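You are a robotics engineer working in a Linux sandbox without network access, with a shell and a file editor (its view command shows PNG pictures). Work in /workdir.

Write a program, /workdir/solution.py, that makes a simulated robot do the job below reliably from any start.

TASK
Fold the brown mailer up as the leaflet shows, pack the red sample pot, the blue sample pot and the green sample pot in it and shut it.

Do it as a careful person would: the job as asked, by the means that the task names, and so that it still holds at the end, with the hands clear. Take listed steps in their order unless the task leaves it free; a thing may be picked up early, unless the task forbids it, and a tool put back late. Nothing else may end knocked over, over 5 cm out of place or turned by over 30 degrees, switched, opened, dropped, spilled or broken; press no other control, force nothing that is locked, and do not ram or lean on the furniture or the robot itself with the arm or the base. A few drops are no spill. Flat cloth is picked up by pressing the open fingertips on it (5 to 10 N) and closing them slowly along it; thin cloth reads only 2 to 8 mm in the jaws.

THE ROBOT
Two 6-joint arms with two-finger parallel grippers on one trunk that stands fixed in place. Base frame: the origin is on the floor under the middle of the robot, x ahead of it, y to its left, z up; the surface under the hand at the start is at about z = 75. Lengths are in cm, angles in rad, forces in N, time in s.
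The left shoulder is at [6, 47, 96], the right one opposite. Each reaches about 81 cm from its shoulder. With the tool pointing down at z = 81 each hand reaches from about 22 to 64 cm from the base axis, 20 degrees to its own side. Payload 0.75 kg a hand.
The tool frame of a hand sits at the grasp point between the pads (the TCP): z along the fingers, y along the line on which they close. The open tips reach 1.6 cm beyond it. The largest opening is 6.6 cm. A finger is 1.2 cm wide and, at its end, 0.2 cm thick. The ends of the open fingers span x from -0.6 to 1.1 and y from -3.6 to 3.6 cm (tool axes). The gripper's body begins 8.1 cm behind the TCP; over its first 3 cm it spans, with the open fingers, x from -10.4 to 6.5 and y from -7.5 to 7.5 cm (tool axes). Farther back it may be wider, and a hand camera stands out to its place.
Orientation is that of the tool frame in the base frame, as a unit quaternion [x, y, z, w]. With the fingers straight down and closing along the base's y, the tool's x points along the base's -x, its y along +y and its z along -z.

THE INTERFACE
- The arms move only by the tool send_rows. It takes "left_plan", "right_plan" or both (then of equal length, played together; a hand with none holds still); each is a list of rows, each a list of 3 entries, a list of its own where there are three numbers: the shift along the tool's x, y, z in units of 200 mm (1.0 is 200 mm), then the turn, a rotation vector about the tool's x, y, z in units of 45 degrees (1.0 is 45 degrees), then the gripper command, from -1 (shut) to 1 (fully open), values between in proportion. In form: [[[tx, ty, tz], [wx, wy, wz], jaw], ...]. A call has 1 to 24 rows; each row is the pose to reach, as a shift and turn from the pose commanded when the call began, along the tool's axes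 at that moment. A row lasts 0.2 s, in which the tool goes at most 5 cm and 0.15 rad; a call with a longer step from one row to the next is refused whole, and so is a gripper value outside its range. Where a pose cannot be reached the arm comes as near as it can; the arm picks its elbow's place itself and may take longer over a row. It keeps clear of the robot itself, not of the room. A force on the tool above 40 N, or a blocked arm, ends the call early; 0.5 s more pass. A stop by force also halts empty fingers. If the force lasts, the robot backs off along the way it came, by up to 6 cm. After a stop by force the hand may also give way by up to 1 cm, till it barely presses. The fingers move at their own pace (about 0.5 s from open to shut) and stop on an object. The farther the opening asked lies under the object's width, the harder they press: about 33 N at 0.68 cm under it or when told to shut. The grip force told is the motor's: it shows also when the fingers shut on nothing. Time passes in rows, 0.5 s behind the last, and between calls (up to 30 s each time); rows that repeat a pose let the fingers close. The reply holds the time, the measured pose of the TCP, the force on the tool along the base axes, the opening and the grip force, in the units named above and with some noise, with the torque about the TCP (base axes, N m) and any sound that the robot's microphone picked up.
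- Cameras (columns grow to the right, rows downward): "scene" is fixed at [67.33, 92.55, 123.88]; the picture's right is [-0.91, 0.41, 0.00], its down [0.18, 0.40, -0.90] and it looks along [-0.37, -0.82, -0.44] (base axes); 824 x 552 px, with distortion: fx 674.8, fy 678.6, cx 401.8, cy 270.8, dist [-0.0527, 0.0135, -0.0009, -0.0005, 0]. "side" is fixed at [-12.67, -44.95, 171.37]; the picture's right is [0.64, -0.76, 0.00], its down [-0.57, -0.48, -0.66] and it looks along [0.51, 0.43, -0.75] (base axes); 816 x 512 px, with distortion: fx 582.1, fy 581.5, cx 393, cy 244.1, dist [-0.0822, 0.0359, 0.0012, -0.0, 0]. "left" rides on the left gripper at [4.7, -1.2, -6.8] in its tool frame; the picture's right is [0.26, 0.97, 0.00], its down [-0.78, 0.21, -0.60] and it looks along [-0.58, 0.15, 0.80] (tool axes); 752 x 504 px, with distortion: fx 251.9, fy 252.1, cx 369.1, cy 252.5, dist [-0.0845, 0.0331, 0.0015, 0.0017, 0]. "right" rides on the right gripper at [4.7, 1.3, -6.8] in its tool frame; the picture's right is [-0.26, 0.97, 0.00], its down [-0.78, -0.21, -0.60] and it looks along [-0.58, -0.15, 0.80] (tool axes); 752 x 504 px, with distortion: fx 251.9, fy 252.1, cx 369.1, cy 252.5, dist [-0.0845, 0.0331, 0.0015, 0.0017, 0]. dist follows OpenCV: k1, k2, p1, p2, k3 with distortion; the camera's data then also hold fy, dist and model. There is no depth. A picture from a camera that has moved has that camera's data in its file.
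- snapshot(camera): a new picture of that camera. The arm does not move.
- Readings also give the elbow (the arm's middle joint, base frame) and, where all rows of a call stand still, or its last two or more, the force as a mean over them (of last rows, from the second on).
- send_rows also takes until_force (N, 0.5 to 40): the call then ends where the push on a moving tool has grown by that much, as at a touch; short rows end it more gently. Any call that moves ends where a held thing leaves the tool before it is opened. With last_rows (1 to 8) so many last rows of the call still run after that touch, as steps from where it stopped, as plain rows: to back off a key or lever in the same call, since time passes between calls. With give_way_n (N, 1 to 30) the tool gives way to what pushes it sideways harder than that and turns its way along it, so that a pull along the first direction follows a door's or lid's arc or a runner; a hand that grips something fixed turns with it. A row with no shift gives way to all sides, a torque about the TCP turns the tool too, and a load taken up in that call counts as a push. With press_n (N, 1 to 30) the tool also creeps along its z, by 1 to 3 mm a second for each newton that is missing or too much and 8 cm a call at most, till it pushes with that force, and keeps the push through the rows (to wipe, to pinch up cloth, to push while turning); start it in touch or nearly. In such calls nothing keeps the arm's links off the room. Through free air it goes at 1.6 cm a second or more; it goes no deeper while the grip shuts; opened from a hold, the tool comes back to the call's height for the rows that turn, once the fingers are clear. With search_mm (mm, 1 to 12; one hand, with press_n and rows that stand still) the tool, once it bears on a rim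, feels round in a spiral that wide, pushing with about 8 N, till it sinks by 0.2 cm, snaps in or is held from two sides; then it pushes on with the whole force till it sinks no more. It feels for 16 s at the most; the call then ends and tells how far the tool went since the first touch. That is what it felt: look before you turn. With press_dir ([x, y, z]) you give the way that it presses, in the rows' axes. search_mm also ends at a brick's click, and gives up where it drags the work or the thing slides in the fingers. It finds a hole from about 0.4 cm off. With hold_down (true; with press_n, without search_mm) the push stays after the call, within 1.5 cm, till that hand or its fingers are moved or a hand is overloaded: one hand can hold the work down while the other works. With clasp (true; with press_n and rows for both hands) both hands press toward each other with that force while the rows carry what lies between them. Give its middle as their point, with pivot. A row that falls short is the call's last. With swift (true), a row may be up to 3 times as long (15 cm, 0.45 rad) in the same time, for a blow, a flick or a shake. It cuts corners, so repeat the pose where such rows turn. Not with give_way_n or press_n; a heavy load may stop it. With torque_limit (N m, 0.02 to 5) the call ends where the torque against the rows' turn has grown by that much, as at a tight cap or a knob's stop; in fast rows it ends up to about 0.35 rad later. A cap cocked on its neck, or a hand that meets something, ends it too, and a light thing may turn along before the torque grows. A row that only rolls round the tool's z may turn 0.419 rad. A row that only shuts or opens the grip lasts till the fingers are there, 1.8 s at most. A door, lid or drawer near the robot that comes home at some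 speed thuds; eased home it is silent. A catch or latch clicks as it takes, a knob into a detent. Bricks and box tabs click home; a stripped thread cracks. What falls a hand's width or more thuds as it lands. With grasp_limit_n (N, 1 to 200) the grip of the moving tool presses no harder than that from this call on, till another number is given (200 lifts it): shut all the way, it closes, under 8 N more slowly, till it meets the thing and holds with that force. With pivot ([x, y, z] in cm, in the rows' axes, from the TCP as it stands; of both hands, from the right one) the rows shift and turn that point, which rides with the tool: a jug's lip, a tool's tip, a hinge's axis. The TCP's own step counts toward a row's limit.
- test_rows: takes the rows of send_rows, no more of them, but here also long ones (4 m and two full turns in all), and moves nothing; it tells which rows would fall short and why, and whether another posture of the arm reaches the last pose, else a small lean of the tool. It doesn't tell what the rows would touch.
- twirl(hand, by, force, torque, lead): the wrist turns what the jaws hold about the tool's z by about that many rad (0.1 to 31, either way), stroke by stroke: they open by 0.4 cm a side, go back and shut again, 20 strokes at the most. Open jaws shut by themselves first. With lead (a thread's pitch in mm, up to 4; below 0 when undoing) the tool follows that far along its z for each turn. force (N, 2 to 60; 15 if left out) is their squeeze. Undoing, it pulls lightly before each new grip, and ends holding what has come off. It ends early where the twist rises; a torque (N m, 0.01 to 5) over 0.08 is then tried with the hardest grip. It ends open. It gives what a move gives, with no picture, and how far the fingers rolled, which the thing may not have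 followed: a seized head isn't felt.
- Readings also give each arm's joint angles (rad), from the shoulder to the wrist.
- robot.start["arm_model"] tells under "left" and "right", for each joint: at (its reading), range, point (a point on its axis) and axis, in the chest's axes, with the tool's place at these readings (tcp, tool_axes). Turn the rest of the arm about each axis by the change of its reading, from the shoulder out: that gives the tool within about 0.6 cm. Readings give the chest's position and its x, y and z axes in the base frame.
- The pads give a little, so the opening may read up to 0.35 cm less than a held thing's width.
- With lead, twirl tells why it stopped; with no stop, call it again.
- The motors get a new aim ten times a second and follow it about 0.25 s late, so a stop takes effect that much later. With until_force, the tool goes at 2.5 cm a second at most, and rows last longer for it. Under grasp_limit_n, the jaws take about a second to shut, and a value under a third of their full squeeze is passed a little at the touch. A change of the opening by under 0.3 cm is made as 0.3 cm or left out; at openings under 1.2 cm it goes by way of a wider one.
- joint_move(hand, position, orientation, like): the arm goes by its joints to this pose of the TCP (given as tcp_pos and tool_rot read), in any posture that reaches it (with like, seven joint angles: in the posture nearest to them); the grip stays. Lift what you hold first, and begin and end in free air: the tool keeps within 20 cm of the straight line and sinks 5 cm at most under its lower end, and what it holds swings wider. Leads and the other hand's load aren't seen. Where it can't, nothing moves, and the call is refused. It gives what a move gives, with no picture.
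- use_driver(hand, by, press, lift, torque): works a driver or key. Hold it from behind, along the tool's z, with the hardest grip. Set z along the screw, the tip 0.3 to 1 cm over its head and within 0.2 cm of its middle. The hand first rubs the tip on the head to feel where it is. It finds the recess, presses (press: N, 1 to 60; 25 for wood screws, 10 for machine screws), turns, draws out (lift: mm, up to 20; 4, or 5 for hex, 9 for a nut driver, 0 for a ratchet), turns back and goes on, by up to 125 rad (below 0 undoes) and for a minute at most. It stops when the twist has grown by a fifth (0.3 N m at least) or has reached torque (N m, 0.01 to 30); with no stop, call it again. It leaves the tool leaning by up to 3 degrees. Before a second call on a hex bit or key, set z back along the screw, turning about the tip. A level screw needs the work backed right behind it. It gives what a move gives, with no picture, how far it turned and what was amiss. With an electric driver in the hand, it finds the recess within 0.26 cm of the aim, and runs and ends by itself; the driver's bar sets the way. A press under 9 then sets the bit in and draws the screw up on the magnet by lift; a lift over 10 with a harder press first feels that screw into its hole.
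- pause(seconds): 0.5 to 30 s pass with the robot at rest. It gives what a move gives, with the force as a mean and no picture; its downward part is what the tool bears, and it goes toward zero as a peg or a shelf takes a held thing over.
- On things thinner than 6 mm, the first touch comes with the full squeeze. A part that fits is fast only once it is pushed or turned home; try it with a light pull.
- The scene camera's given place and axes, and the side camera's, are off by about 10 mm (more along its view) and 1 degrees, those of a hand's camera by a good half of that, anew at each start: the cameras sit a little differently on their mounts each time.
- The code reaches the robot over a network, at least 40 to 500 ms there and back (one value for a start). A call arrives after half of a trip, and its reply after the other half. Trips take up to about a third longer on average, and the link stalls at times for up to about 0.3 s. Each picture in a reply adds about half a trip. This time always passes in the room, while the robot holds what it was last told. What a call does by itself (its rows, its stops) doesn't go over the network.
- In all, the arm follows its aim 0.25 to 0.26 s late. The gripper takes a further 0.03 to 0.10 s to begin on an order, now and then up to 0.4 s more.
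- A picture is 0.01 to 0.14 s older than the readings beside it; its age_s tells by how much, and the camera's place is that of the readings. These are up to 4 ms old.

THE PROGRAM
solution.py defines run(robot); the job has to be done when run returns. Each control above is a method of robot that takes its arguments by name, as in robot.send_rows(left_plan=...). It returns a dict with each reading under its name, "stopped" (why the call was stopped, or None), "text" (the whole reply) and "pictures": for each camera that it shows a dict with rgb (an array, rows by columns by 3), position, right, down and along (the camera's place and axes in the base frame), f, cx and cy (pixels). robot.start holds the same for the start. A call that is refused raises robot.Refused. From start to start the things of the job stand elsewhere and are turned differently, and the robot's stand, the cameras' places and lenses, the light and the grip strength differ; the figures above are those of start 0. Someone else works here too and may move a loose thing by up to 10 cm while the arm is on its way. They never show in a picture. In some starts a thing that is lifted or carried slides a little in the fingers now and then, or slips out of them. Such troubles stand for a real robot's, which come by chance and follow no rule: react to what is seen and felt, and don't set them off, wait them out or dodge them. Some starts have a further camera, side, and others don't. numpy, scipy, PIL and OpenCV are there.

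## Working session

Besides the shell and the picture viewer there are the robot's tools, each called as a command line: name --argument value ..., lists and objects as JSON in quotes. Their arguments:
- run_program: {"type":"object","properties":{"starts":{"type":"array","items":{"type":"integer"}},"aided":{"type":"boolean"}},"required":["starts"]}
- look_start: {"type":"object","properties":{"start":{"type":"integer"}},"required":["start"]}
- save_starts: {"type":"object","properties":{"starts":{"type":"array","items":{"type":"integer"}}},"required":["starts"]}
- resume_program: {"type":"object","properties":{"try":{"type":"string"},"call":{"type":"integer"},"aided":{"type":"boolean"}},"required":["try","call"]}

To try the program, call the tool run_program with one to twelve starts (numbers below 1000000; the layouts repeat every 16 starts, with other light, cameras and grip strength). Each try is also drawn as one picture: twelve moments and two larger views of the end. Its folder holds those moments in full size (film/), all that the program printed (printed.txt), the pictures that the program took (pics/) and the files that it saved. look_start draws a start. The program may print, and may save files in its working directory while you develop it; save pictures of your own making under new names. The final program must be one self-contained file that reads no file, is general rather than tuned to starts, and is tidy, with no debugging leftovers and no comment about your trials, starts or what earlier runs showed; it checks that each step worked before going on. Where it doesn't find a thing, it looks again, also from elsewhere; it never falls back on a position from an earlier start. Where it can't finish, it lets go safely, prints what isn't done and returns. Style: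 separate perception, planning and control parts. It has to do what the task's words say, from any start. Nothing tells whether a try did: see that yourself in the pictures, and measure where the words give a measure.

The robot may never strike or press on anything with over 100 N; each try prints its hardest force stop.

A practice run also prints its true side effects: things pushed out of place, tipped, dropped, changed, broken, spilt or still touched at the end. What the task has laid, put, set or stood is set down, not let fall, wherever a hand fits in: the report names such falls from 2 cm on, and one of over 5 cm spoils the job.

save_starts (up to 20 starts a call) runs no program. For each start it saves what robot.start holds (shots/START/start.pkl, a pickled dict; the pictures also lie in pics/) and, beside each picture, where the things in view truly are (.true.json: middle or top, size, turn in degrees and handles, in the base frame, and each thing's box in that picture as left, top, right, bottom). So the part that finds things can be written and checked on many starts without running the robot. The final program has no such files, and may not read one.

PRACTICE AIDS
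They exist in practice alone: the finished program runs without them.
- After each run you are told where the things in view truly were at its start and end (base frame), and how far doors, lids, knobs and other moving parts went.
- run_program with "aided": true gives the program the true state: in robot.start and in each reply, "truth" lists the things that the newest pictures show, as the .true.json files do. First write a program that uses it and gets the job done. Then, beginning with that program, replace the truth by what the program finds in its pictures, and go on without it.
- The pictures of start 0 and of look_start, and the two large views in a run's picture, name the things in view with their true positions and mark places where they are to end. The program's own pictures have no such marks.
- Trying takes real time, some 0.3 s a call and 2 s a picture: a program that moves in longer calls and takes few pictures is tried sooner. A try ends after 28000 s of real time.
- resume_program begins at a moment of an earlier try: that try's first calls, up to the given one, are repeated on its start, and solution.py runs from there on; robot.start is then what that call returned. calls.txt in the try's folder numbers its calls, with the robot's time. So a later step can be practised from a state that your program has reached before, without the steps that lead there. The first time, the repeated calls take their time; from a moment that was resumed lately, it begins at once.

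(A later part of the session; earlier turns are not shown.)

run_program --starts '[144,145,147,148,149,151,152,153,155,157,158,159]'

```text
start 144: the program ran to its end; ended at 1476 s after 780 calls; force stops 0; side effects: none; picture: runs/079_start144/film.png
truly, at the start (base frame, cm): brown mailer middle [29.0, 29.6, 75.1], turned -120.0 degrees; red sample pot middle [24.1, -0.9, 77.2], turned -91.0 degrees; brown mailer inside top [29.3, 29.4, 75.3], turned -120.0 degrees; blue sample pot middle [31.6, -1.0, 77.2], turned -91.0 degrees; green sample pot middle [39.1, -1.2, 77.2], turned -91.0 degrees; sample board middle [31.6, -1.0, 75.2], turned -91.0 degrees; brown mailer right lid wing middle [39.3, 11.4, 75.1], turned to 0.0 degrees (shut 90.0, open 0.0); brown mailer right back ear middle [30.9, 15.0, 75.1], turned to 0.0 degrees (shut 90.0, open 0.0); brown mailer right inner wall middle [19.3, 12.7, 75.1], turned to 0.0 degrees (shut 90.0, open 0.0); brown mailer right wall top middle [21.0, 15.7, 75.1], turned to 0.0 degrees (shut 90.0, open 0.0); old toothbrush middle [43.0, -21.0, 75.8], turned -86.0 degrees; brown mailer lid middle [44.5, 20.6, 75.1], turned to -0.0 degrees (shut 90.0, open 0.0); brown mailer right outer wall middle [22.7, 18.7, 75.1], turned to -0.0 degrees (shut 90.0, open 0.0); brown mailer tuck flap middle [51.9, 16.4, 75.1], turned to -0.0 degrees (shut 90.0, open 0.0); brown mailer back wall middle [36.8, 25.0, 75.1], turned to -0.0 degrees (shut 90.0, open 0.0); brown mailer left outer wall middle [35.2, 40.4, 75.1], turned to -0.0 degrees (shut 90.0, open 0.0)
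truly, at the end (base frame, cm): brown mailer middle [35.3, 19.6, 75.1], turned -98.0 degrees; red sample pot middle [37.7, 15.5, 77.0], turned -51.0 degrees; brown mailer inside top [35.7, 19.5, 75.3], turned -98.0 degrees; blue sample pot middle [38.8, 22.4, 77.0], turned -30.0 degrees; green sample pot middle [34.3, 19.8, 77.0], turned -90.0 degrees; spray bottle trigger middle [43.1, -35.7, 97.5], turned to -0.0 degrees (shut 0.0, open 20.0); brown mailer left wall top middle [36.5, 28.5, 81.5], turned to 80.6 degrees (shut 90.0, open 0.0); brown mailer left front ear middle [33.3, 28.9, 78.2], turned to 89.5 degrees (shut 90.0, open 0.0); brown mailer left outer wall middle [36.6, 28.8, 78.3], turned to 89.6 degrees (shut 90.0, open 0.0); brown mailer left inner wall middle [36.5, 28.1, 78.5], turned to 98.7 degrees (shut 90.0, open 0.0); brown mailer left lid wing middle [36.4, 27.1, 78.9], turned to 103.1 degrees (shut 90.0, open 0.0); old toothbrush middle [43.0, -21.0, 75.8], turned -86.0 degrees; brown mailer left back ear middle [39.7, 28.0, 78.1], turned to 89.5 degrees (shut 90.0, open 0.0); spray bottle middle [46.5, -37.0, 88.5], turned -20.0 degrees; sample board middle [31.6, -1.2, 75.2], turned -91.0 degrees; brown mailer lid middle [35.4, 19.5, 81.2], turned to 91.1 degrees (shut 90.0, open 0.0)
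truly, parts that move: brown mailer right lid wing turns from 90 (shut) to 0 (open) degrees: 0 at the start, -1.2 to 172 on the way, 103.1 at the end; brown mailer right back ear turns from 90 (shut) to 0 (open) degrees: 0 at the start, -39.1 to 164.5 on the way, 89.5 at the end; brown mailer right inner wall turns from 90 (shut) to 0 (open) degrees: 0 at the start, -0.2 to 108.5 on the way, 98 at the end; brown mailer right wall top turns from 90 (shut) to 0 (open) degrees: 0 at the start, -0.7 to 98 on the way, 81.3 at the end; brown mailer lid turns from 90 (shut) to 0 (open) degrees: -0 at the start, -0.7 to 91.1 on the way, 91.1 at the end; brown mailer right outer wall turns from 90 (shut) to 0 (open) degrees: -0 at the start, -9.2 to 90.8 on the way, 89.6 at the end; brown mailer tuck flap turns from 90 (shut) to 0 (open) degrees: -0 at the start, -1.7 to 131.5 on the way, 88.5 at the end; brown mailer back wall turns from 90 (shut) to 0 (open) degrees: -0 at the start, -0.1 to 95.6 on the way, 91.2 at the end
[69 s] Done: find the mailer.
[80 s] Done: find the pots.
[251 s] Done: raise the back wall.
[417 s] Done: raise the front wall.
[571 s] Done: fold the right back ear in.
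[618 s] Done: fold the right front ear in.
[770 s] Done: fold and lock the right wall.
[857 s] Done: fold the left back ear in.
[909 s] Done: fold the left front ear in.
[1052 s] Done: fold and lock the left wall.
[1142 s] Done: pack the red pot.
[1178 s] Done: pack the blue pot.
[1250 s] Done: pack the green pot.
[1407 s] Done: fold the tuck flap and the wings.
[1476 s] Done: shut the lid.

start 145: the program ran to its end; ended at 1615 s after 867 calls; force stops 0; side effects: none; picture: runs/079_start145/film.png
truly, at the start (base frame, cm): brown mailer middle [33.2, 17.3, 75.1], turned -108.0 degrees; red sample pot middle [36.7, -25.7, 77.2], turned 13.0 degrees; brown mailer inside top [33.5, 17.2, 75.3], turned -108.0 degrees; blue sample pot middle [35.0, -18.4, 77.2], turned 13.0 degrees; green sample pot middle [33.2, -11.1, 77.2], turned 13.0 degrees; brown mailer right outer wall middle [29.2, 5.4, 75.1], turned to -0.0 degrees (shut 90.0, open 0.0); brown mailer back wall middle [41.8, 14.4, 75.1], turned to -0.0 degrees (shut 90.0, open 0.0); brown mailer front wall middle [24.6, 20.1, 75.1], turned to 0.0 degrees (shut 90.0, open 0.0); brown mailer right back ear middle [38.0, 3.5, 75.1], turned to 0.0 degrees (shut 90.0, open 0.0); brown mailer right wall top middle [28.1, 2.1, 75.1], turned to 0.0 degrees (shut 90.0, open 0.0); brown mailer right front ear middle [21.0, 9.1, 75.1], turned to -0.0 degrees (shut 90.0, open 0.0); brown mailer right inner wall middle [27.1, -1.1, 75.1], turned to 0.0 degrees (shut 90.0, open 0.0); brown mailer left outer wall middle [37.1, 29.2, 75.1], turned to -0.0 degrees (shut 90.0, open 0.0); brown mailer lid middle [50.2, 11.7, 75.1], turned to -0.0 degrees (shut 90.0, open 0.0); brown mailer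 left back ear middle [45.3, 25.5, 75.1], turned to 0.0 degrees (shut 90.0, open 0.0); brown mailer right lid wing middle [46.9, 1.6, 75.1], turned to 0.0 degrees (shut 90.0, open 0.0)
truly, at the end (base frame, cm): brown mailer middle [36.6, 17.0, 75.1], turned -81.0 degrees; red sample pot middle [39.7, 13.7, 77.0], turned 43.0 degrees; brown mailer inside top [36.9, 17.1, 75.3], turned -81.0 degrees; blue sample pot middle [38.6, 20.5, 77.0], turned 15.0 degrees; green sample pot middle [35.1, 16.6, 77.0], turned 16.0 degrees; sample board middle [35.0, -18.4, 75.2], turned 13.0 degrees; brown mailer left wall top middle [35.2, 26.0, 81.5], turned to 80.6 degrees (shut 90.0, open 0.0); brown mailer left front ear middle [31.9, 25.5, 78.2], turned to 89.5 degrees (shut 90.0, open 0.0); brown mailer left outer wall middle [35.1, 26.3, 78.3], turned to 89.6 degrees (shut 90.0, open 0.0); brown mailer left inner wall middle [35.2, 25.6, 78.5], turned to 98.7 degrees (shut 90.0, open 0.0); brown mailer left lid wing middle [35.5, 24.6, 78.9], turned to 103.1 degrees (shut 90.0, open 0.0); brown mailer left back ear middle [38.4, 26.4, 78.1], turned to 89.5 degrees (shut 90.0, open 0.0); spray bottle trigger middle [48.1, -45.7, 97.5], turned to -0.0 degrees (shut 0.0, open 20.0); old toothbrush middle [48.0, -31.0, 75.8], turned -86.0 degrees; brown mailer lid middle [36.6, 17.1, 81.2], turned to 91.4 degrees (shut 90.0, open 0.0); brown mailer right wall top middle [37.9, 8.1, 81.5], turned to 81.4 degrees (shut 90.0, open 0.0)
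truly, parts that move: brown mailer right outer wall turns from 90 (shut) to 0 (open) degrees: -0 at the start, -9.3 to 90.6 on the way, 89.6 at the end; brown mailer back wall turns from 90 (shut) to 0 (open) degrees: -0 at the start, -0.2 to 149.5 on the way, 90.9 at the end; brown mailer front wall turns from 90 (shut) to 0 (open) degrees: 0 at the start, 0 to 149.4 on the way, 89.4 at the end; brown mailer right back ear turns from 90 (shut) to 0 (open) degrees: 0 at the start, -34.6 to 158.2 on the way, 89.5 at the end; brown mailer right wall top turns from 90 (shut) to 0 (open) degrees: 0 at the start, -0.7 to 98.3 on the way, 81.4 at the end; brown mailer right front ear turns from 90 (shut) to 0 (open) degrees: -0 at the start, -32.9 to 162.4 on the way, 89.5 at the end; brown mailer right inner wall turns from 90 (shut) to 0 (open) degrees: 0 at the start, 0 to 109.3 on the way, 97.8 at the end; brown mailer left outer wall turns from 90 (shut) to 0 (open) degrees: -0 at the start, -0.1 to 90.5 on the way, 89.6 at the end
[80 s] Done: find the mailer.
[86 s] Done: find the pots.
[272 s] Done: raise the back wall.
[438 s] Done: raise the front wall.
[571 s] Done: fold the right back ear in.
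[615 s] Done: fold the right front ear in.
[770 s] Done: fold and lock the right wall.
[855 s] Done: fold the left back ear in.
[919 s] Done: fold the left front ear in.
[1128 s] Done: fold and lock the left wall.
[1224 s] Done: pack the red pot.
[1320 s] Done: pack the blue pot.
[1386 s] Done: pack the green pot.
[1546 s] Done: fold the tuck flap and the wings.
[1615 s] Done: shut the lid.

start 147: the program ran to its end; ended at 1488 s after 826 calls; force stops 0; side effects: none; picture: runs/079_start147/film.png
truly, at the start (base frame, cm): brown mailer middle [41.7, 22.1, 75.1], turned -90.0 degrees; red sample pot middle [27.2, -13.0, 77.2], turned -84.0 degrees; brown mailer inside top [42.1, 22.1, 75.3], turned -90.0 degrees; blue sample pot middle [34.6, -12.2, 77.2], turned -84.0 degrees; green sample pot middle [42.1, -11.4, 77.2], turned -84.0 degrees; brown mailer front wall middle [32.7, 22.1, 75.1], turned to 0.0 degrees (shut 90.0, open 0.0); brown mailer left front ear middle [32.7, 33.7, 75.1], turned to -0.0 degrees (shut 90.0, open 0.0); brown mailer left outer wall middle [41.6, 34.6, 75.1], turned to -0.0 degrees (shut 90.0, open 0.0); brown mailer right front ear middle [32.8, 10.4, 75.1], turned to -0.0 degrees (shut 90.0, open 0.0); brown mailer left wall top middle [41.6, 38.1, 75.1], turned to 0.0 degrees (shut 90.0, open 0.0); brown mailer right outer wall middle [41.7, 9.6, 75.1], turned to -0.0 degrees (shut 90.0, open 0.0); brown mailer back wall middle [50.7, 22.1, 75.1], turned to -0.0 degrees (shut 90.0, open 0.0); brown mailer left inner wall middle [41.6, 41.5, 75.1], turned to 0.0 degrees (shut 90.0, open 0.0); brown mailer left back ear middle [50.6, 33.7, 75.1], turned to 0.0 degrees (shut 90.0, open 0.0); brown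 mailer right wall top middle [41.7, 6.1, 75.1], turned to 0.0 degrees (shut 90.0, open 0.0); brown mailer right back ear middle [50.6, 10.5, 75.1], turned to 0.0 degrees (shut 90.0, open 0.0)
truly, at the end (base frame, cm): brown mailer middle [35.7, 14.7, 75.1], turned -93.0 degrees; red sample pot middle [37.8, 11.2, 77.0], turned -120.0 degrees; blue sample pot middle [38.2, 18.0, 77.0], turned -21.0 degrees; sample board middle [34.6, -12.2, 75.2], turned -84.0 degrees; brown mailer left wall top middle [36.2, 23.7, 81.5], turned to 80.9 degrees (shut 90.0, open 0.0); brown mailer left front ear middle [32.9, 23.9, 78.2], turned to 89.5 degrees (shut 90.0, open 0.0); brown mailer left outer wall middle [36.2, 24.0, 78.3], turned to 89.6 degrees (shut 90.0, open 0.0); brown mailer left inner wall middle [36.1, 23.3, 78.5], turned to 98.4 degrees (shut 90.0, open 0.0); brown mailer left lid wing middle [36.2, 22.4, 78.9], turned to 103.1 degrees (shut 90.0, open 0.0); spray bottle trigger middle [48.0, -45.8, 97.5], turned to -0.0 degrees (shut 0.0, open 20.0); brown mailer left back ear middle [39.4, 23.5, 78.1], turned to 89.5 degrees (shut 90.0, open 0.0); brown mailer right wall top middle [35.1, 5.7, 81.5], turned to 81.9 degrees (shut 90.0, open 0.0); old toothbrush middle [48.0, -31.0, 75.8], turned -86.0 degrees; brown mailer right front ear middle [31.8, 5.9, 78.2], turned to 89.5 degrees (shut 90.0, open 0.0); brown mailer right outer wall middle [35.1, 5.4, 78.3], turned to 89.6 degrees (shut 90.0, open 0.0); brown mailer right inner wall middle [35.2, 6.1, 78.4], turned to 97.4 degrees (shut 90.0, open 0.0)
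truly, parts that move: brown mailer front wall turns from 90 (shut) to 0 (open) degrees: 0 at the start, 0 to 92.9 on the way, 89.4 at the end; brown mailer left front ear turns from 90 (shut) to 0 (open) degrees: -0 at the start, -26.8 to 158.7 on the way, 89.5 at the end; brown mailer left outer wall turns from 90 (shut) to 0 (open) degrees: -0 at the start, -0 to 90.5 on the way, 89.6 at the end; brown mailer right front ear turns from 90 (shut) to 0 (open) degrees: -0 at the start, -30.1 to 159 on the way, 89.5 at the end; brown mailer left wall top turns from 90 (shut) to 0 (open) degrees: 0 at the start, 0 to 99.1 on the way, 80.9 at the end; brown mailer right outer wall turns from 90 (shut) to 0 (open) degrees: -0 at the start, -8.4 to 90.8 on the way, 89.6 at the end; brown mailer back wall turns from 90 (shut) to 0 (open) degrees: -0 at the start, -0.2 to 94.2 on the way, 91 at the end; brown mailer left inner wall turns from 90 (shut) to 0 (open) degrees: 0 at the start, 0 to 110.7 on the way, 98.4 at the end
[65 s] Done: find the mailer.
[70 s] Done: find the pots.
[271 s] Done: raise the back wall.
[429 s] Done: raise the front wall.
[547 s] Done: fold the right back ear in.
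[599 s] Done: fold the right front ear in.
[801 s] Done: fold and lock the right wall.
[884 s] Done: fold the left back ear in.
[929 s] Done: fold the left front ear in.
[1065 s] Done: fold and lock the left wall.
[1155 s] Done: pack the red pot.
[1192 s] Done: pack the blue pot.
[1263 s] Done: pack the green pot.
[1417 s] Done: fold the tuck flap and the wings.
[1488 s] Done: shut the lid.

start 148: the program ran to its end; ended at 2101 s after 971 calls; force stops 0; side effects: none; picture: runs/079_start148/film.png
truly, at the start (base frame, cm): brown mailer middle [30.0, 18.4, 75.1], turned -25.0 degrees; red sample pot middle [44.7, -11.2, 77.2], turned -45.0 degrees; brown mailer inside top [30.1, 18.7, 75.3], turned -25.0 degrees; blue sample pot middle [50.0, -5.8, 77.2], turned -45.0 degrees; green sample pot middle [55.2, -0.5, 77.2], turned -45.0 degrees; brown mailer right outer wall middle [41.3, 13.0, 75.1], turned to -0.0 degrees (shut 90.0, open 0.0); brown mailer right back ear middle [44.3, 21.5, 75.1], turned to 0.0 degrees (shut 90.0, open 0.0); brown mailer back wall middle [33.8, 26.6, 75.1], turned to -0.0 degrees (shut 90.0, open 0.0); brown mailer right wall top middle [44.4, 11.5, 75.1], turned to 0.0 degrees (shut 90.0, open 0.0); brown mailer right front ear middle [36.7, 5.3, 75.1], turned to -0.0 degrees (shut 90.0, open 0.0); brown mailer right inner wall middle [47.5, 10.1, 75.1], turned to 0.0 degrees (shut 90.0, open 0.0); brown mailer front wall middle [26.1, 10.2, 75.1], turned to 0.0 degrees (shut 90.0, open 0.0); brown mailer right lid wing middle [47.2, 30.2, 75.1], turned to 0.0 degrees (shut 90.0, open 0.0); brown mailer lid middle [37.6, 34.6, 75.1], turned to -0.0 degrees (shut 90.0, open 0.0); blue cold water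 paddle middle [49.6, 49.3, 95.0], turned to -0.0 degrees (shut 0.0, open 20.0); brown mailer left back ear middle [23.3, 31.4, 75.1], turned to 0.0 degrees (shut 90.0, open 0.0)
truly, at the end (base frame, cm): brown mailer middle [38.1, 11.6, 75.1], turned -93.0 degrees; red sample pot middle [40.1, 7.9, 77.0], turned -69.0 degrees; brown mailer inside top [38.5, 11.6, 75.3], turned -93.0 degrees; blue sample pot middle [40.8, 14.9, 77.0], turned -89.0 degrees; green sample pot middle [36.8, 11.7, 77.0], turned -29.0 degrees; red hot water paddle middle [42.6, 56.9, 95.0], turned to -0.0 degrees (shut 0.0, open 20.0); blue cold water paddle middle [49.6, 49.3, 95.0], turned to -0.0 degrees (shut 0.0, open 20.0); drip tray grille middle [48.1, 55.4, 77.8], turned -47.0 degrees; brown mailer right wall top middle [37.7, 2.6, 81.5], turned to 81.9 degrees (shut 90.0, open 0.0); drip tray middle [48.1, 55.4, 76.8], turned -47.0 degrees; brown mailer left wall top middle [38.5, 20.7, 81.5], turned to 81.0 degrees (shut 90.0, open 0.0); brown mailer right front ear middle [34.4, 2.8, 78.2], turned to 89.5 degrees (shut 90.0, open 0.0); brown mailer right outer wall middle [37.7, 2.3, 78.3], turned to 89.6 degrees (shut 90.0, open 0.0); brown mailer left front ear middle [35.3, 20.8, 78.2], turned to 89.5 degrees (shut 90.0, open 0.0); brown mailer right inner wall middle [37.7, 3.0, 78.4], turned to 97.4 degrees (shut 90.0, open 0.0); brown mailer right lid wing middle [37.9, 4.0, 78.9], turned to 103.0 degrees (shut 90.0, open 0.0)
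truly, parts that move: brown mailer right outer wall turns from 90 (shut) to 0 (open) degrees: -0 at the start, -10.5 to 90.7 on the way, 89.6 at the end; brown mailer right back ear turns from 90 (shut) to 0 (open) degrees: 0 at the start, -33.9 to 164.7 on the way, 89.5 at the end; brown mailer back wall turns from 90 (shut) to 0 (open) degrees: -0 at the start, -0.1 to 149.3 on the way, 90.8 at the end; brown mailer right wall top turns from 90 (shut) to 0 (open) degrees: 0 at the start, -1 to 98.2 on the way, 81.9 at the end; brown mailer right front ear turns from 90 (shut) to 0 (open) degrees: -0 at the start, -33 to 162.5 on the way, 89.5 at the end; brown mailer right inner wall turns from 90 (shut) to 0 (open) degrees: 0 at the start, 0 to 109.2 on the way, 97.4 at the end; brown mailer front wall turns from 90 (shut) to 0 (open) degrees: 0 at the start, -0.2 to 149.4 on the way, 89.6 at the end; brown mailer right lid wing turns from 90 (shut) to 0 (open) degrees: 0 at the start, 0 to 172 on the way, 103 at the end
[89 s] Done: find the mailer.
[96 s] Done: find the pots.
[502 s] Done: raise the back wall.
[693 s] Done: raise the front wall.
[834 s] Done: fold the right back ear in.
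[904 s] Done: fold the right front ear in.
[1066 s] Done: fold and lock the right wall.
[1170 s] Done: fold the left back ear in.
[1229 s] Done: fold the left front ear in.
[1385 s] Done: fold and lock the left wall.
[1498 s] Done: pack the red pot.
[1608 s] Done: pack the blue pot.
[1711 s] Done: pack the green pot.
[1885 s] Done: fold the tuck flap and the wings.
[1962 s] Trouble: the lid does not stay shut.
[2101 s] Done: shut the lid.

start 149: the program ran to its end; ended at 1556 s after 891 calls; force stops 0; side effects: none; picture: runs/079_start149/film.png
truly, at the start (base frame, cm): brown mailer middle [30.9, 19.9, 75.1], turned -92.0 degrees; red sample pot middle [28.1, -14.1, 77.2], turned -91.0 degrees; brown mailer inside top [31.3, 19.9, 75.3], turned -92.0 degrees; blue sample pot middle [35.6, -14.1, 77.2], turned -91.0 degrees; green sample pot middle [43.1, -14.2, 77.2], turned -91.0 degrees; brown mailer right outer wall middle [30.4, 7.4, 75.1], turned to -0.0 degrees (shut 90.0, open 0.0); brown mailer right back ear middle [39.4, 8.0, 75.1], turned to 0.0 degrees (shut 90.0, open 0.0); brown mailer back wall middle [39.9, 19.6, 75.1], turned to -0.0 degrees (shut 90.0, open 0.0); brown mailer right wall top middle [30.3, 3.9, 75.1], turned to 0.0 degrees (shut 90.0, open 0.0); brown mailer right front ear middle [21.5, 8.6, 75.1], turned to -0.0 degrees (shut 90.0, open 0.0); brown mailer front wall middle [21.9, 20.2, 75.1], turned to -0.0 degrees (shut 90.0, open 0.0); brown mailer right inner wall middle [30.2, 0.5, 75.1], turned to 0.0 degrees (shut 90.0, open 0.0); sample board middle [35.6, -14.1, 75.2], turned -91.0 degrees; brown mailer right lid wing middle [48.5, 8.7, 75.1], turned to 0.0 degrees (shut 90.0, open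 0.0); brown mailer lid middle [48.8, 19.3, 75.1], turned to -0.0 degrees (shut 90.0, open 0.0); brown mailer left outer wall middle [31.3, 32.4, 75.1], turned to -0.0 degrees (shut 90.0, open 0.0)
truly, at the end (base frame, cm): brown mailer middle [37.0, 18.0, 75.1], turned -82.0 degrees; red sample pot middle [40.1, 14.6, 77.0], turned -101.0 degrees; brown mailer inside top [37.4, 18.0, 75.3], turned -82.0 degrees; blue sample pot middle [38.9, 21.5, 77.0], turned -80.0 degrees; green sample pot middle [35.2, 17.4, 77.0], turned -81.0 degrees; brown mailer left wall top middle [35.8, 26.9, 81.5], turned to 80.7 degrees (shut 90.0, open 0.0); sample board middle [35.6, -14.1, 75.2], turned -91.0 degrees; brown mailer left front ear middle [32.5, 26.4, 78.2], turned to 89.5 degrees (shut 90.0, open 0.0); brown mailer left outer wall middle [35.8, 27.2, 78.3], turned to 89.6 degrees (shut 90.0, open 0.0); brown mailer left inner wall middle [35.9, 26.5, 78.5], turned to 98.6 degrees (shut 90.0, open 0.0); brown mailer left lid wing middle [36.1, 25.6, 79.0], turned to 103.1 degrees (shut 90.0, open 0.0); brown mailer left back ear middle [39.0, 27.3, 78.1], turned to 89.5 degrees (shut 90.0, open 0.0); spray bottle trigger middle [48.0, -45.8, 97.5], turned to -0.0 degrees (shut 0.0, open 20.0); brown mailer lid middle [37.1, 18.0, 81.2], turned to 91.2 degrees (shut 90.0, open 0.0); old toothbrush middle [48.0, -31.0, 75.8], turned -86.0 degrees; brown mailer front wall middle [31.1, 17.2, 78.3], turned to 89.4 degrees (shut 90.0, open 0.0)
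truly, parts that move: brown mailer right outer wall turns from 90 (shut) to 0 (open) degrees: -0 at the start, -7.4 to 91.9 on the way, 89.6 at the end; brown mailer right back ear turns from 90 (shut) to 0 (open) degrees: 0 at the start, -29.2 to 160.1 on the way, 89.5 at the end; brown mailer back wall turns from 90 (shut) to 0 (open) degrees: -0 at the start, -0.1 to 148.4 on the way, 90.8 at the end; brown mailer right wall top turns from 90 (shut) to 0 (open) degrees: 0 at the start, -0.7 to 98.4 on the way, 81.3 at the end; brown mailer right front ear turns from 90 (shut) to 0 (open) degrees: -0 at the start, -27.8 to 163.1 on the way, 89.5 at the end; brown mailer front wall turns from 90 (shut) to 0 (open) degrees: -0 at the start, -0 to 148 on the way, 89.4 at the end; brown mailer right inner wall turns from 90 (shut) to 0 (open) degrees: 0 at the start, -0.1 to 109.5 on the way, 98 at the end; brown mailer right lid wing turns from 90 (shut) to 0 (open) degrees: 0 at the start, -0.6 to 172 on the way, 103.1 at the end
[70 s] Done: find the mailer.
[75 s] Done: find the pots.
[245 s] Done: raise the back wall.
[404 s] Done: raise the front wall.
[530 s] Done: fold the right back ear in.
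[571 s] Done: fold the right front ear in.
[710 s] Done: fold and lock the right wall.
[793 s] Done: fold the left back ear in.
[842 s] Done: fold the left front ear in.
[972 s] Done: fold and lock the left wall.
[1057 s] Done: pack the red pot.
[1129 s] Done: pack the blue pot.
[1196 s] Done: pack the green pot.
[1308 s] Trouble: the right wing is not between the fingers.
[1484 s] Done: fold the tuck flap and the wings.
[1556 s] Done: shut the lid.

start 151: the program ran to its end; ended at 1675 s after 930 calls; force stops 0; side effects: none; picture: runs/079_start151/film.png
truly, at the start (base frame, cm): brown mailer middle [40.5, 14.2, 75.1], turned -54.0 degrees; red sample pot middle [38.6, -16.9, 77.2], turned 146.0 degrees; brown mailer inside top [40.8, 14.5, 75.3], turned -54.0 degrees; blue sample pot middle [34.4, -23.1, 77.2], turned 146.0 degrees; green sample pot middle [30.2, -29.3, 77.2], turned 146.0 degrees; sample board middle [34.4, -23.1, 75.2], turned 146.0 degrees; spray bottle trigger middle [48.0, -50.8, 97.5], turned to -0.0 degrees (shut 0.0, open 20.0); brown mailer front wall middle [33.2, 8.9, 75.1], turned to 0.0 degrees (shut 90.0, open 0.0); brown mailer left front ear middle [26.4, 18.4, 75.1], turned to -0.0 degrees (shut 90.0, open 0.0); old toothbrush middle [48.0, -36.0, 75.8], turned -86.0 degrees; brown mailer left outer wall middle [33.1, 24.3, 75.1], turned to -0.0 degrees (shut 90.0, open 0.0); brown mailer right front ear middle [40.1, -0.4, 75.1], turned to -0.0 degrees (shut 90.0, open 0.0); brown mailer left wall top middle [31.0, 27.1, 75.1], turned to 0.0 degrees (shut 90.0, open 0.0); brown mailer left inner wall middle [29.0, 29.9, 75.1], turned to 0.0 degrees (shut 90.0, open 0.0); brown mailer right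 outer wall middle [47.8, 4.1, 75.1], turned to -0.0 degrees (shut 90.0, open 0.0); brown mailer right inner wall middle [51.9, -1.5, 75.1], turned to 0.0 degrees (shut 90.0, open 0.0)
truly, at the end (base frame, cm): brown mailer middle [35.8, 16.0, 75.1], turned -87.0 degrees; red sample pot middle [38.7, 12.5, 77.0], turned 108.0 degrees; brown mailer inside top [36.2, 16.0, 75.3], turned -87.0 degrees; blue sample pot middle [38.2, 19.2, 77.0], turned 149.0 degrees; green sample pot middle [34.1, 15.9, 77.0], turned 121.0 degrees; sample board middle [34.4, -23.1, 75.2], turned 146.0 degrees; brown mailer left wall top middle [35.4, 25.0, 81.5], turned to 81.2 degrees (shut 90.0, open 0.0); brown mailer left front ear middle [32.1, 24.9, 78.2], turned to 89.5 degrees (shut 90.0, open 0.0); brown mailer left outer wall middle [35.3, 25.4, 78.3], turned to 89.6 degrees (shut 90.0, open 0.0); brown mailer left inner wall middle [35.4, 24.7, 78.5], turned to 98.0 degrees (shut 90.0, open 0.0); brown mailer left lid wing middle [35.4, 23.7, 79.1], turned to 103.1 degrees (shut 90.0, open 0.0); brown mailer left back ear middle [38.6, 25.2, 78.1], turned to 89.5 degrees (shut 90.0, open 0.0); brown mailer right wall top middle [36.2, 7.0, 81.5], turned to 81.1 degrees (shut 90.0, open 0.0); brown mailer right front ear middle [32.9, 6.9, 78.2], turned to 89.5 degrees (shut 90.0, open 0.0); brown mailer lid middle [35.8, 16.0, 81.4], turned to 89.4 degrees (shut 90.0, open 0.0); brown mailer right outer wall middle [36.2, 6.7, 78.3], turned to 89.6 degrees (shut 90.0, open 0.0)
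truly, parts that move: spray bottle trigger turns from 0 (shut) to 20 (open) degrees: -0 at the start, -0 to -0 on the way, -0 at the end; brown mailer front wall turns from 90 (shut) to 0 (open) degrees: 0 at the start, -0.1 to 149.6 on the way, 89.3 at the end; brown mailer left front ear turns from 90 (shut) to 0 (open) degrees: -0 at the start, -30.4 to 160.8 on the way, 89.5 at the end; brown mailer left outer wall turns from 90 (shut) to 0 (open) degrees: -0 at the start, -0.2 to 90.5 on the way, 89.6 at the end; brown mailer right front ear turns from 90 (shut) to 0 (open) degrees: -0 at the start, -33.3 to 163.6 on the way, 89.5 at the end; brown mailer left wall top turns from 90 (shut) to 0 (open) degrees: 0 at the start, -0.2 to 98.7 on the way, 81.2 at the end; brown mailer left inner wall turns from 90 (shut) to 0 (open) degrees: 0 at the start, -0.1 to 110.9 on the way, 98 at the end; brown mailer right outer wall turns from 90 (shut) to 0 (open) degrees: -0 at the start, -10.9 to 90.6 on the way, 89.6 at the end
[67 s] Done: find the mailer.
[75 s] Done: find the pots.
[290 s] Trouble: the left arm has no room for its path.
[419 s] Done: raise the back wall.
[581 s] Done: raise the front wall.
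[695 s] Done: fold the right back ear in.
[752 s] Done: fold the right front ear in.
[896 s] Done: fold and lock the right wall.
[982 s] Done: fold the left back ear in.
[1027 s] Done: fold the left front ear in.
[1160 s] Done: fold and lock the left wall.
[1239 s] Done: pack the red pot.
[1286 s] Trouble: the fingers missed the blue pot.
[1373 s] Done: pack the blue pot.
[1448 s] Done: pack the green pot.
[1606 s] Done: fold the tuck flap and the wings.
[1674 s] Done: shut the lid.

start 152: the program ran to its end; ended at 1407 s after 769 calls; force stops 1, the hardest at 40 N; side effects: none; picture: runs/079_start152/film.png
truly, at the start (base frame, cm): brown mailer middle [41.7, 24.4, 75.1], turned -51.0 degrees; red sample pot middle [28.3, 0.1, 77.2], turned -95.0 degrees; brown mailer inside top [42.0, 24.7, 75.3], turned -51.0 degrees; blue sample pot middle [35.7, -0.6, 77.2], turned -95.0 degrees; green sample pot middle [43.2, -1.3, 77.2], turned -95.0 degrees; brown mailer left back ear middle [41.2, 39.1, 75.1], turned to 0.0 degrees (shut 90.0, open 0.0); brown mailer left lid wing middle [49.0, 44.0, 75.1], turned to 0.0 degrees (shut 90.0, open 0.0); brown mailer left outer wall middle [33.8, 34.1, 75.1], turned to -0.0 degrees (shut 90.0, open 0.0); brown mailer left wall top middle [31.6, 36.8, 75.1], turned to 0.0 degrees (shut 90.0, open 0.0); brown mailer left inner wall middle [29.4, 39.5, 75.1], turned to 0.0 degrees (shut 90.0, open 0.0); brown mailer back wall middle [48.7, 30.1, 75.1], turned to -0.0 degrees (shut 90.0, open 0.0); sample board middle [35.7, -0.6, 75.2], turned -95.0 degrees; brown mailer lid middle [55.6, 35.8, 75.1], turned to -0.0 degrees (shut 90.0, open 0.0); blue cold water paddle middle [75.0, 34.8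, 95.0], turned to -0.0 degrees (shut 0.0, open 20.0); red hot water paddle middle [75.4, 45.1, 95.0], turned to -0.0 degrees (shut 0.0, open 20.0); brown mailer left front ear middle [27.4, 27.8, 75.1], turned to -0.0 degrees (shut 90.0, open 0.0)
truly, at the end (base frame, cm): brown mailer middle [35.6, 19.9, 75.1], turned -98.0 degrees; red sample pot middle [37.8, 16.4, 77.0], turned -74.0 degrees; brown mailer inside top [36.0, 19.8, 75.3], turned -98.0 degrees; blue sample pot middle [38.6, 23.2, 77.0], turned -115.0 degrees; green sample pot middle [34.5, 20.3, 77.0], turned -73.0 degrees; spray bottle trigger middle [48.0, -35.8, 97.5], turned to -0.0 degrees (shut 0.0, open 20.0); brown mailer left wall top middle [36.8, 28.8, 81.5], turned to 81.0 degrees (shut 90.0, open 0.0); brown mailer left front ear middle [33.6, 29.3, 78.2], turned to 89.5 degrees (shut 90.0, open 0.0); brown mailer left outer wall middle [36.9, 29.2, 78.3], turned to 89.6 degrees (shut 90.0, open 0.0); brown mailer left inner wall middle [36.8, 28.4, 78.5], turned to 98.2 degrees (shut 90.0, open 0.0); brown mailer left lid wing middle [36.7, 27.5, 78.9], turned to 103.1 degrees (shut 90.0, open 0.0); brown mailer left back ear middle [40.0, 28.4, 78.1], turned to 89.5 degrees (shut 90.0, open 0.0); brown mailer lid middle [35.6, 19.9, 81.2], turned to 91.3 degrees (shut 90.0, open 0.0); brown mailer front wall middle [29.7, 20.7, 78.3], turned to 89.3 degrees (shut 90.0, open 0.0); brown mailer tuck flap middle [30.0, 20.7, 78.2], turned to 88.3 degrees (shut 90.0, open 0.0); old toothbrush middle [48.0, -21.0, 75.8], turned -86.0 degrees
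truly, parts that move: brown mailer left back ear turns from 90 (shut) to 0 (open) degrees: 0 at the start, -32.2 to 158.1 on the way, 89.5 at the end; brown mailer left lid wing turns from 90 (shut) to 0 (open) degrees: 0 at the start, -16.8 to 172 on the way, 103.1 at the end; brown mailer left outer wall turns from 90 (shut) to 0 (open) degrees: -0 at the start, -0 to 90.4 on the way, 89.6 at the end; brown mailer left wall top turns from 90 (shut) to 0 (open) degrees: 0 at the start, 0 to 98.3 on the way, 81 at the end; brown mailer left inner wall turns from 90 (shut) to 0 (open) degrees: 0 at the start, 0 to 109.3 on the way, 98.2 at the end; brown mailer back wall turns from 90 (shut) to 0 (open) degrees: -0 at the start, -0.1 to 97.8 on the way, 91 at the end; brown mailer lid turns from 90 (shut) to 0 (open) degrees: -0 at the start, -0.6 to 91.3 on the way, 91.3 at the end; blue cold water paddle turns from 0 (shut) to 20 (open) degrees: -0 at the start, -0 to -0 on the way, -0 at the end
[68 s] Done: find the mailer.
[74 s] Done: find the pots.
[265 s] Done: raise the back wall.
[428 s] Done: raise the front wall.
[568 s] Done: fold the right back ear in.
[615 s] Done: fold the right front ear in.
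[731 s] Trouble: a move was stopped: stopped in row 2 (left hand): the force on the tool passed its limit at 40 N (the readings are from after the stop); the commanded pose is now the measured one.
[806 s] Done: fold and lock the right wall.
[892 s] Done: fold the left back ear in.
[936 s] Done: fold the left front ear in.
[1068 s] Done: fold and lock the left wall.
[1121 s] Done: pack the red pot.
[1152 s] Done: pack the blue pot.
[1193 s] Done: pack the green pot.
[1340 s] Done: fold the tuck flap and the wings.
[1407 s] Done: shut the lid.

start 153: the program ran to its end; ended at 1513 s after 785 calls; force stops 0; side effects: none; picture: runs/079_start153/film.png
truly, at the start (base frame, cm): brown mailer middle [32.8, 16.7, 75.1], turned -61.0 degrees; red sample pot middle [28.0, -11.3, 77.2], turned -93.0 degrees; brown mailer inside top [33.1, 16.9, 75.3], turned -61.0 degrees; blue sample pot middle [35.5, -11.8, 77.2], turned -93.0 degrees; green sample pot middle [43.0, -12.2, 77.2], turned -93.0 degrees; brown mailer back wall middle [40.7, 21.1, 75.1], turned to -0.0 degrees (shut 90.0, open 0.0); brown mailer lid middle [48.4, 25.4, 75.1], turned to -0.0 degrees (shut 90.0, open 0.0); brown mailer left back ear middle [34.9, 31.2, 75.1], turned to 0.0 degrees (shut 90.0, open 0.0); brown mailer right back ear middle [46.2, 10.9, 75.1], turned to 0.0 degrees (shut 90.0, open 0.0); brown mailer left lid wing middle [43.3, 34.7, 75.1], turned to 0.0 degrees (shut 90.0, open 0.0); brown mailer left outer wall middle [26.7, 27.6, 75.1], turned to -0.0 degrees (shut 90.0, open 0.0); brown mailer right lid wing middle [53.7, 16.3, 75.1], turned to 0.0 degrees (shut 90.0, open 0.0); brown mailer right outer wall middle [38.9, 5.8, 75.1], turned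 to -0.0 degrees (shut 90.0, open 0.0); brown mailer left wall top middle [25.0, 30.6, 75.1], turned to 0.0 degrees (shut 90.0, open 0.0); brown mailer front wall middle [24.9, 12.2, 75.1], turned to 0.0 degrees (shut 90.0, open 0.0); brown mailer tuck flap middle [55.9, 29.6, 75.1], turned to -0.0 degrees (shut 90.0, open 0.0)
truly, at the end (base frame, cm): brown mailer middle [36.5, 16.1, 75.1], turned -85.0 degrees; red sample pot middle [39.5, 12.7, 77.0], turned -52.0 degrees; blue sample pot middle [38.8, 19.9, 77.0], turned -17.0 degrees; green sample pot middle [35.4, 16.2, 77.0], turned -89.0 degrees; brown mailer left wall top middle [35.7, 25.1, 81.5], turned to 80.7 degrees (shut 90.0, open 0.0); sample board middle [35.5, -11.8, 75.2], turned -93.0 degrees; brown mailer left outer wall middle [35.6, 25.4, 78.3], turned to 89.6 degrees (shut 90.0, open 0.0); brown mailer left inner wall middle [35.7, 24.7, 78.5], turned to 98.5 degrees (shut 90.0, open 0.0); brown mailer left lid wing middle [35.9, 23.7, 78.9], turned to 103.1 degrees (shut 90.0, open 0.0); brown mailer left back ear middle [38.9, 25.4, 78.1], turned to 89.5 degrees (shut 90.0, open 0.0); spray bottle trigger middle [48.1, -45.7, 97.5], turned to -0.0 degrees (shut 0.0, open 20.0); old toothbrush middle [48.0, -31.0, 75.8], turned -86.0 degrees; brown mailer right wall top middle [37.4, 7.1, 81.5], turned to 81.3 degrees (shut 90.0, open 0.0); brown mailer lid middle [36.6, 16.1, 81.2], turned to 91.5 degrees (shut 90.0, open 0.0); brown mailer right front ear middle [34.1, 6.8, 78.2], turned to 89.5 degrees (shut 90.0, open 0.0); brown mailer front wall middle [30.6, 15.5, 78.3], turned to 89.4 degrees (shut 90.0, open 0.0)
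truly, parts that move: brown mailer back wall turns from 90 (shut) to 0 (open) degrees: -0 at the start, -0.3 to 98.9 on the way, 90.8 at the end; brown mailer lid turns from 90 (shut) to 0 (open) degrees: -0 at the start, -0.7 to 91.5 on the way, 91.5 at the end; brown mailer left back ear turns from 90 (shut) to 0 (open) degrees: 0 at the start, -29.7 to 157.9 on the way, 89.5 at the end; brown mailer right back ear turns from 90 (shut) to 0 (open) degrees: 0 at the start, -32.5 to 159.6 on the way, 89.5 at the end; brown mailer left lid wing turns from 90 (shut) to 0 (open) degrees: 0 at the start, -14.3 to 172 on the way, 103.1 at the end; brown mailer left outer wall turns from 90 (shut) to 0 (open) degrees: -0 at the start, -0.1 to 90.5 on the way, 89.6 at the end; brown mailer right lid wing turns from 90 (shut) to 0 (open) degrees: 0 at the start, -0.1 to 172 on the way, 103.1 at the end; brown mailer right outer wall turns from 90 (shut) to 0 (open) degrees: -0 at the start, -8.3 to 91.5 on the way, 89.6 at the end
[74 s] Done: find the mailer.
[80 s] Done: find the pots.
[299 s] Done: raise the back wall.
[472 s] Done: raise the front wall.
[599 s] Done: fold the right back ear in.
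[646 s] Done: fold the right front ear in.
[808 s] Done: fold and lock the right wall.
[908 s] Done: fold the left back ear in.
[958 s] Done: fold the left front ear in.
[1098 s] Done: fold and lock the left wall.
[1155 s] Done: pack the red pot.
[1218 s] Done: pack the blue pot.
[1278 s] Done: pack the green pot.
[1441 s] Done: fold the tuck flap and the wings.
[1513 s] Done: shut the lid.

start 155: the program ran to its end; ended at 1431 s after 794 calls; force stops 0; side effects: none; picture: runs/079_start155/film.png
truly, at the start (base frame, cm): brown mailer middle [36.1, 9.7, 75.1], turned -80.0 degrees; red sample pot middle [37.0, -18.8, 77.2], turned -85.0 degrees; brown mailer inside top [36.5, 9.7, 75.3], turned -80.0 degrees; blue sample pot middle [44.4, -18.1, 77.2], turned -85.0 degrees; green sample pot middle [51.9, -17.4, 77.2], turned -85.0 degrees; brown mailer front wall middle [27.2, 8.1, 75.1], turned to 0.0 degrees (shut 90.0, open 0.0); brown mailer back wall middle [45.1, 11.2, 75.1], turned to -0.0 degrees (shut 90.0, open 0.0); brown mailer right outer wall middle [38.3, -2.6, 75.1], turned to -0.0 degrees (shut 90.0, open 0.0); brown mailer left outer wall middle [34.0, 22.0, 75.1], turned to -0.0 degrees (shut 90.0, open 0.0); brown mailer right front ear middle [29.3, -3.3, 75.1], turned to -0.0 degrees (shut 90.0, open 0.0); brown mailer left front ear middle [25.4, 19.6, 75.1], turned to -0.0 degrees (shut 90.0, open 0.0); sample board middle [44.4, -18.1, 75.2], turned -85.0 degrees; brown mailer right back ear middle [46.9, -0.3, 75.1], turned to 0.0 degrees (shut 90.0, open 0.0); brown mailer left back ear middle [42.9, 22.6, 75.1], turned to 0.0 degrees (shut 90.0, open 0.0); brown mailer right wall top middle [38.9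, -6.1, 75.1], turned to 0.0 degrees (shut 90.0, open 0.0); brown mailer left wall top middle [33.4, 25.4, 75.1], turned to 0.0 degrees (shut 90.0, open 0.0)
truly, at the end (base frame, cm): brown mailer middle [36.7, 16.4, 75.1], turned -89.0 degrees; red sample pot middle [39.2, 12.6, 77.0], turned -124.0 degrees; brown mailer inside top [37.1, 16.4, 75.3], turned -89.0 degrees; blue sample pot middle [39.3, 19.7, 77.0], turned -102.0 degrees; green sample pot middle [35.1, 16.3, 77.0], turned -122.0 degrees; brown mailer left wall top middle [36.6, 25.4, 81.5], turned to 80.5 degrees (shut 90.0, open 0.0); brown mailer left front ear middle [33.3, 25.4, 78.2], turned to 89.5 degrees (shut 90.0, open 0.0); brown mailer left outer wall middle [36.6, 25.7, 78.3], turned to 89.6 degrees (shut 90.0, open 0.0); brown mailer left inner wall middle [36.6, 25.0, 78.5], turned to 98.7 degrees (shut 90.0, open 0.0); brown mailer left lid wing middle [36.7, 24.1, 79.0], turned to 103.0 degrees (shut 90.0, open 0.0); brown mailer left back ear middle [39.8, 25.4, 78.1], turned to 89.5 degrees (shut 90.0, open 0.0); sample board middle [44.4, -18.1, 75.2], turned -85.0 degrees; brown mailer lid middle [36.8, 16.4, 81.2], turned to 91.2 degrees (shut 90.0, open 0.0); brown mailer right wall top middle [36.8, 7.4, 81.5], turned to 81.5 degrees (shut 90.0, open 0.0); brown mailer front wall middle [30.8, 16.3, 78.3], turned to 89.4 degrees (shut 90.0, open 0.0); brown mailer tuck flap middle [31.1, 16.3, 78.2], turned to 88.4 degrees (shut 90.0, open 0.0)
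truly, parts that move: brown mailer front wall turns from 90 (shut) to 0 (open) degrees: 0 at the start, 0 to 149.5 on the way, 89.4 at the end; brown mailer back wall turns from 90 (shut) to 0 (open) degrees: -0 at the start, -0.2 to 149.8 on the way, 90.9 at the end; brown mailer right outer wall turns from 90 (shut) to 0 (open) degrees: -0 at the start, -7.7 to 90.7 on the way, 89.6 at the end; brown mailer left outer wall turns from 90 (shut) to 0 (open) degrees: -0 at the start, -0.1 to 90.4 on the way, 89.6 at the end; brown mailer right front ear turns from 90 (shut) to 0 (open) degrees: -0 at the start, -33.3 to 166 on the way, 89.5 at the end; brown mailer left front ear turns from 90 (shut) to 0 (open) degrees: -0 at the start, -31.6 to 160.2 on the way, 89.5 at the end; brown mailer right back ear turns from 90 (shut) to 0 (open) degrees: 0 at the start, -35.7 to 165 on the way, 89.5 at the end; brown mailer left back ear turns from 90 (shut) to 0 (open) degrees: 0 at the start, -31.5 to 172 on the way, 89.5 at the end
[65 s] Done: find the mailer.
[70 s] Done: find the pots.
[249 s] Done: raise the back wall.
[407 s] Done: raise the front wall.
[528 s] Done: fold the right back ear in.
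[573 s] Done: fold the right front ear in.
[700 s] Done: fold and lock the right wall.
[801 s] Done: fold the left back ear in.
[851 s] Done: fold the left front ear in.
[986 s] Done: fold and lock the left wall.
[1070 s] Done: pack the red pot.
[1142 s] Done: pack the blue pot.
[1205 s] Done: pack the green pot.
[1364 s] Done: fold the tuck flap and the wings.
[1431 s] Done: shut the lid.

start 157: the program ran to its end; ended at 1704 s after 820 calls; force stops 0; side effects: none; picture: runs/079_start157/film.png
truly, at the start (base frame, cm): brown mailer middle [28.3, 8.8, 75.1], turned -58.0 degrees; red sample pot middle [28.0, -35.4, 77.2], turned 16.0 degrees; brown mailer inside top [28.6, 9.0, 75.3], turned -58.0 degrees; blue sample pot middle [25.9, -28.2, 77.2], turned 16.0 degrees; green sample pot middle [23.8, -21.0, 77.2], turned 16.0 degrees; brown mailer right outer wall middle [35.0, -1.7, 75.1], turned to -0.0 degrees (shut 90.0, open 0.0); brown mailer right wall top middle [36.8, -4.7, 75.1], turned to 0.0 degrees (shut 90.0, open 0.0); brown mailer right back ear middle [42.0, 3.8, 75.1], turned to 0.0 degrees (shut 90.0, open 0.0); spray bottle trigger middle [43.1, -55.7, 97.5], turned to -0.0 degrees (shut 0.0, open 20.0); brown mailer right inner wall middle [38.7, -7.6, 75.1], turned to 0.0 degrees (shut 90.0, open 0.0); brown mailer right front ear middle [27.0, -5.8, 75.1], turned to -0.0 degrees (shut 90.0, open 0.0); brown mailer back wall middle [35.9, 13.7, 75.1], turned to -0.0 degrees (shut 90.0, open 0.0); brown mailer front wall middle [20.7, 4.0, 75.1], turned to 0.0 degrees (shut 90.0, open 0.0); brown mailer right lid wing middle [49.1, 9.5, 75.1], turned to 0.0 degrees (shut 90.0, open 0.0); old toothbrush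 middle [43.0, -41.0, 75.8], turned -86.0 degrees; brown mailer lid middle [43.4, 18.4, 75.1], turned to -0.0 degrees (shut 90.0, open 0.0)
truly, at the end (base frame, cm): brown mailer middle [37.7, 16.0, 75.1], turned -87.0 degrees; red sample pot middle [40.4, 12.3, 77.0], turned -23.0 degrees; brown mailer inside top [38.1, 16.1, 75.3], turned -87.0 degrees; blue sample pot middle [40.1, 19.6, 77.0], turned 38.0 degrees; green sample pot middle [36.2, 15.8, 77.0], turned -22.0 degrees; sample board middle [25.9, -28.2, 75.2], turned 16.0 degrees; brown mailer left wall top middle [37.2, 25.0, 81.5], turned to 80.7 degrees (shut 90.0, open 0.0); brown mailer left outer wall middle [37.2, 25.4, 78.3], turned to 89.6 degrees (shut 90.0, open 0.0); brown mailer left inner wall middle [37.2, 24.7, 78.5], turned to 98.5 degrees (shut 90.0, open 0.0); brown mailer left lid wing middle [37.3, 23.7, 79.0], turned to 103.1 degrees (shut 90.0, open 0.0); brown mailer left back ear middle [40.4, 25.2, 78.1], turned to 89.5 degrees (shut 90.0, open 0.0); brown mailer right wall top middle [38.1, 7.0, 81.5], turned to 80.6 degrees (shut 90.0, open 0.0); old toothbrush middle [43.0, -41.0, 75.8], turned -86.0 degrees; brown mailer lid middle [37.7, 16.0, 81.3], turned to 90.9 degrees (shut 90.0, open 0.0); brown mailer front wall middle [31.7, 15.7, 78.3], turned to 89.3 degrees (shut 90.0, open 0.0); brown mailer tuck flap middle [32.0, 15.7, 78.3], turned to 88.7 degrees (shut 90.0, open 0.0)
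truly, parts that move: brown mailer right outer wall turns from 90 (shut) to 0 (open) degrees: -0 at the start, -10.1 to 90.8 on the way, 89.6 at the end; brown mailer right wall top turns from 90 (shut) to 0 (open) degrees: 0 at the start, -0.8 to 96.2 on the way, 80.6 at the end; brown mailer right back ear turns from 90 (shut) to 0 (open) degrees: 0 at the start, -39.8 to 161.5 on the way, 89.5 at the end; spray bottle trigger turns from 0 (shut) to 20 (open) degrees: -0 at the start, -0 to -0 on the way, -0 at the end; brown mailer right inner wall turns from 90 (shut) to 0 (open) degrees: 0 at the start, 0 to 111.3 on the way, 98.6 at the end; brown mailer right front ear turns from 90 (shut) to 0 (open) degrees: -0 at the start, -37.4 to 162.6 on the way, 89.5 at the end; brown mailer back wall turns from 90 (shut) to 0 (open) degrees: -0 at the start, -0.3 to 150.8 on the way, 91.1 at the end; brown mailer front wall turns from 90 (shut) to 0 (open) degrees: 0 at the start, 0 to 150.5 on the way, 89.3 at the end
[95 s] Done: find the mailer.
[106 s] Done: find the pots.
[340 s] Done: raise the back wall.
[531 s] Done: raise the front wall.
[666 s] Done: fold the right back ear in.
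[730 s] Done: fold the right front ear in.
[872 s] Done: fold and lock the right wall.
[966 s] Done: fold the left back ear in.
[1018 s] Done: fold the left front ear in.
[1172 s] Done: fold and lock the left wall.
[1277 s] Done: pack the red pot.
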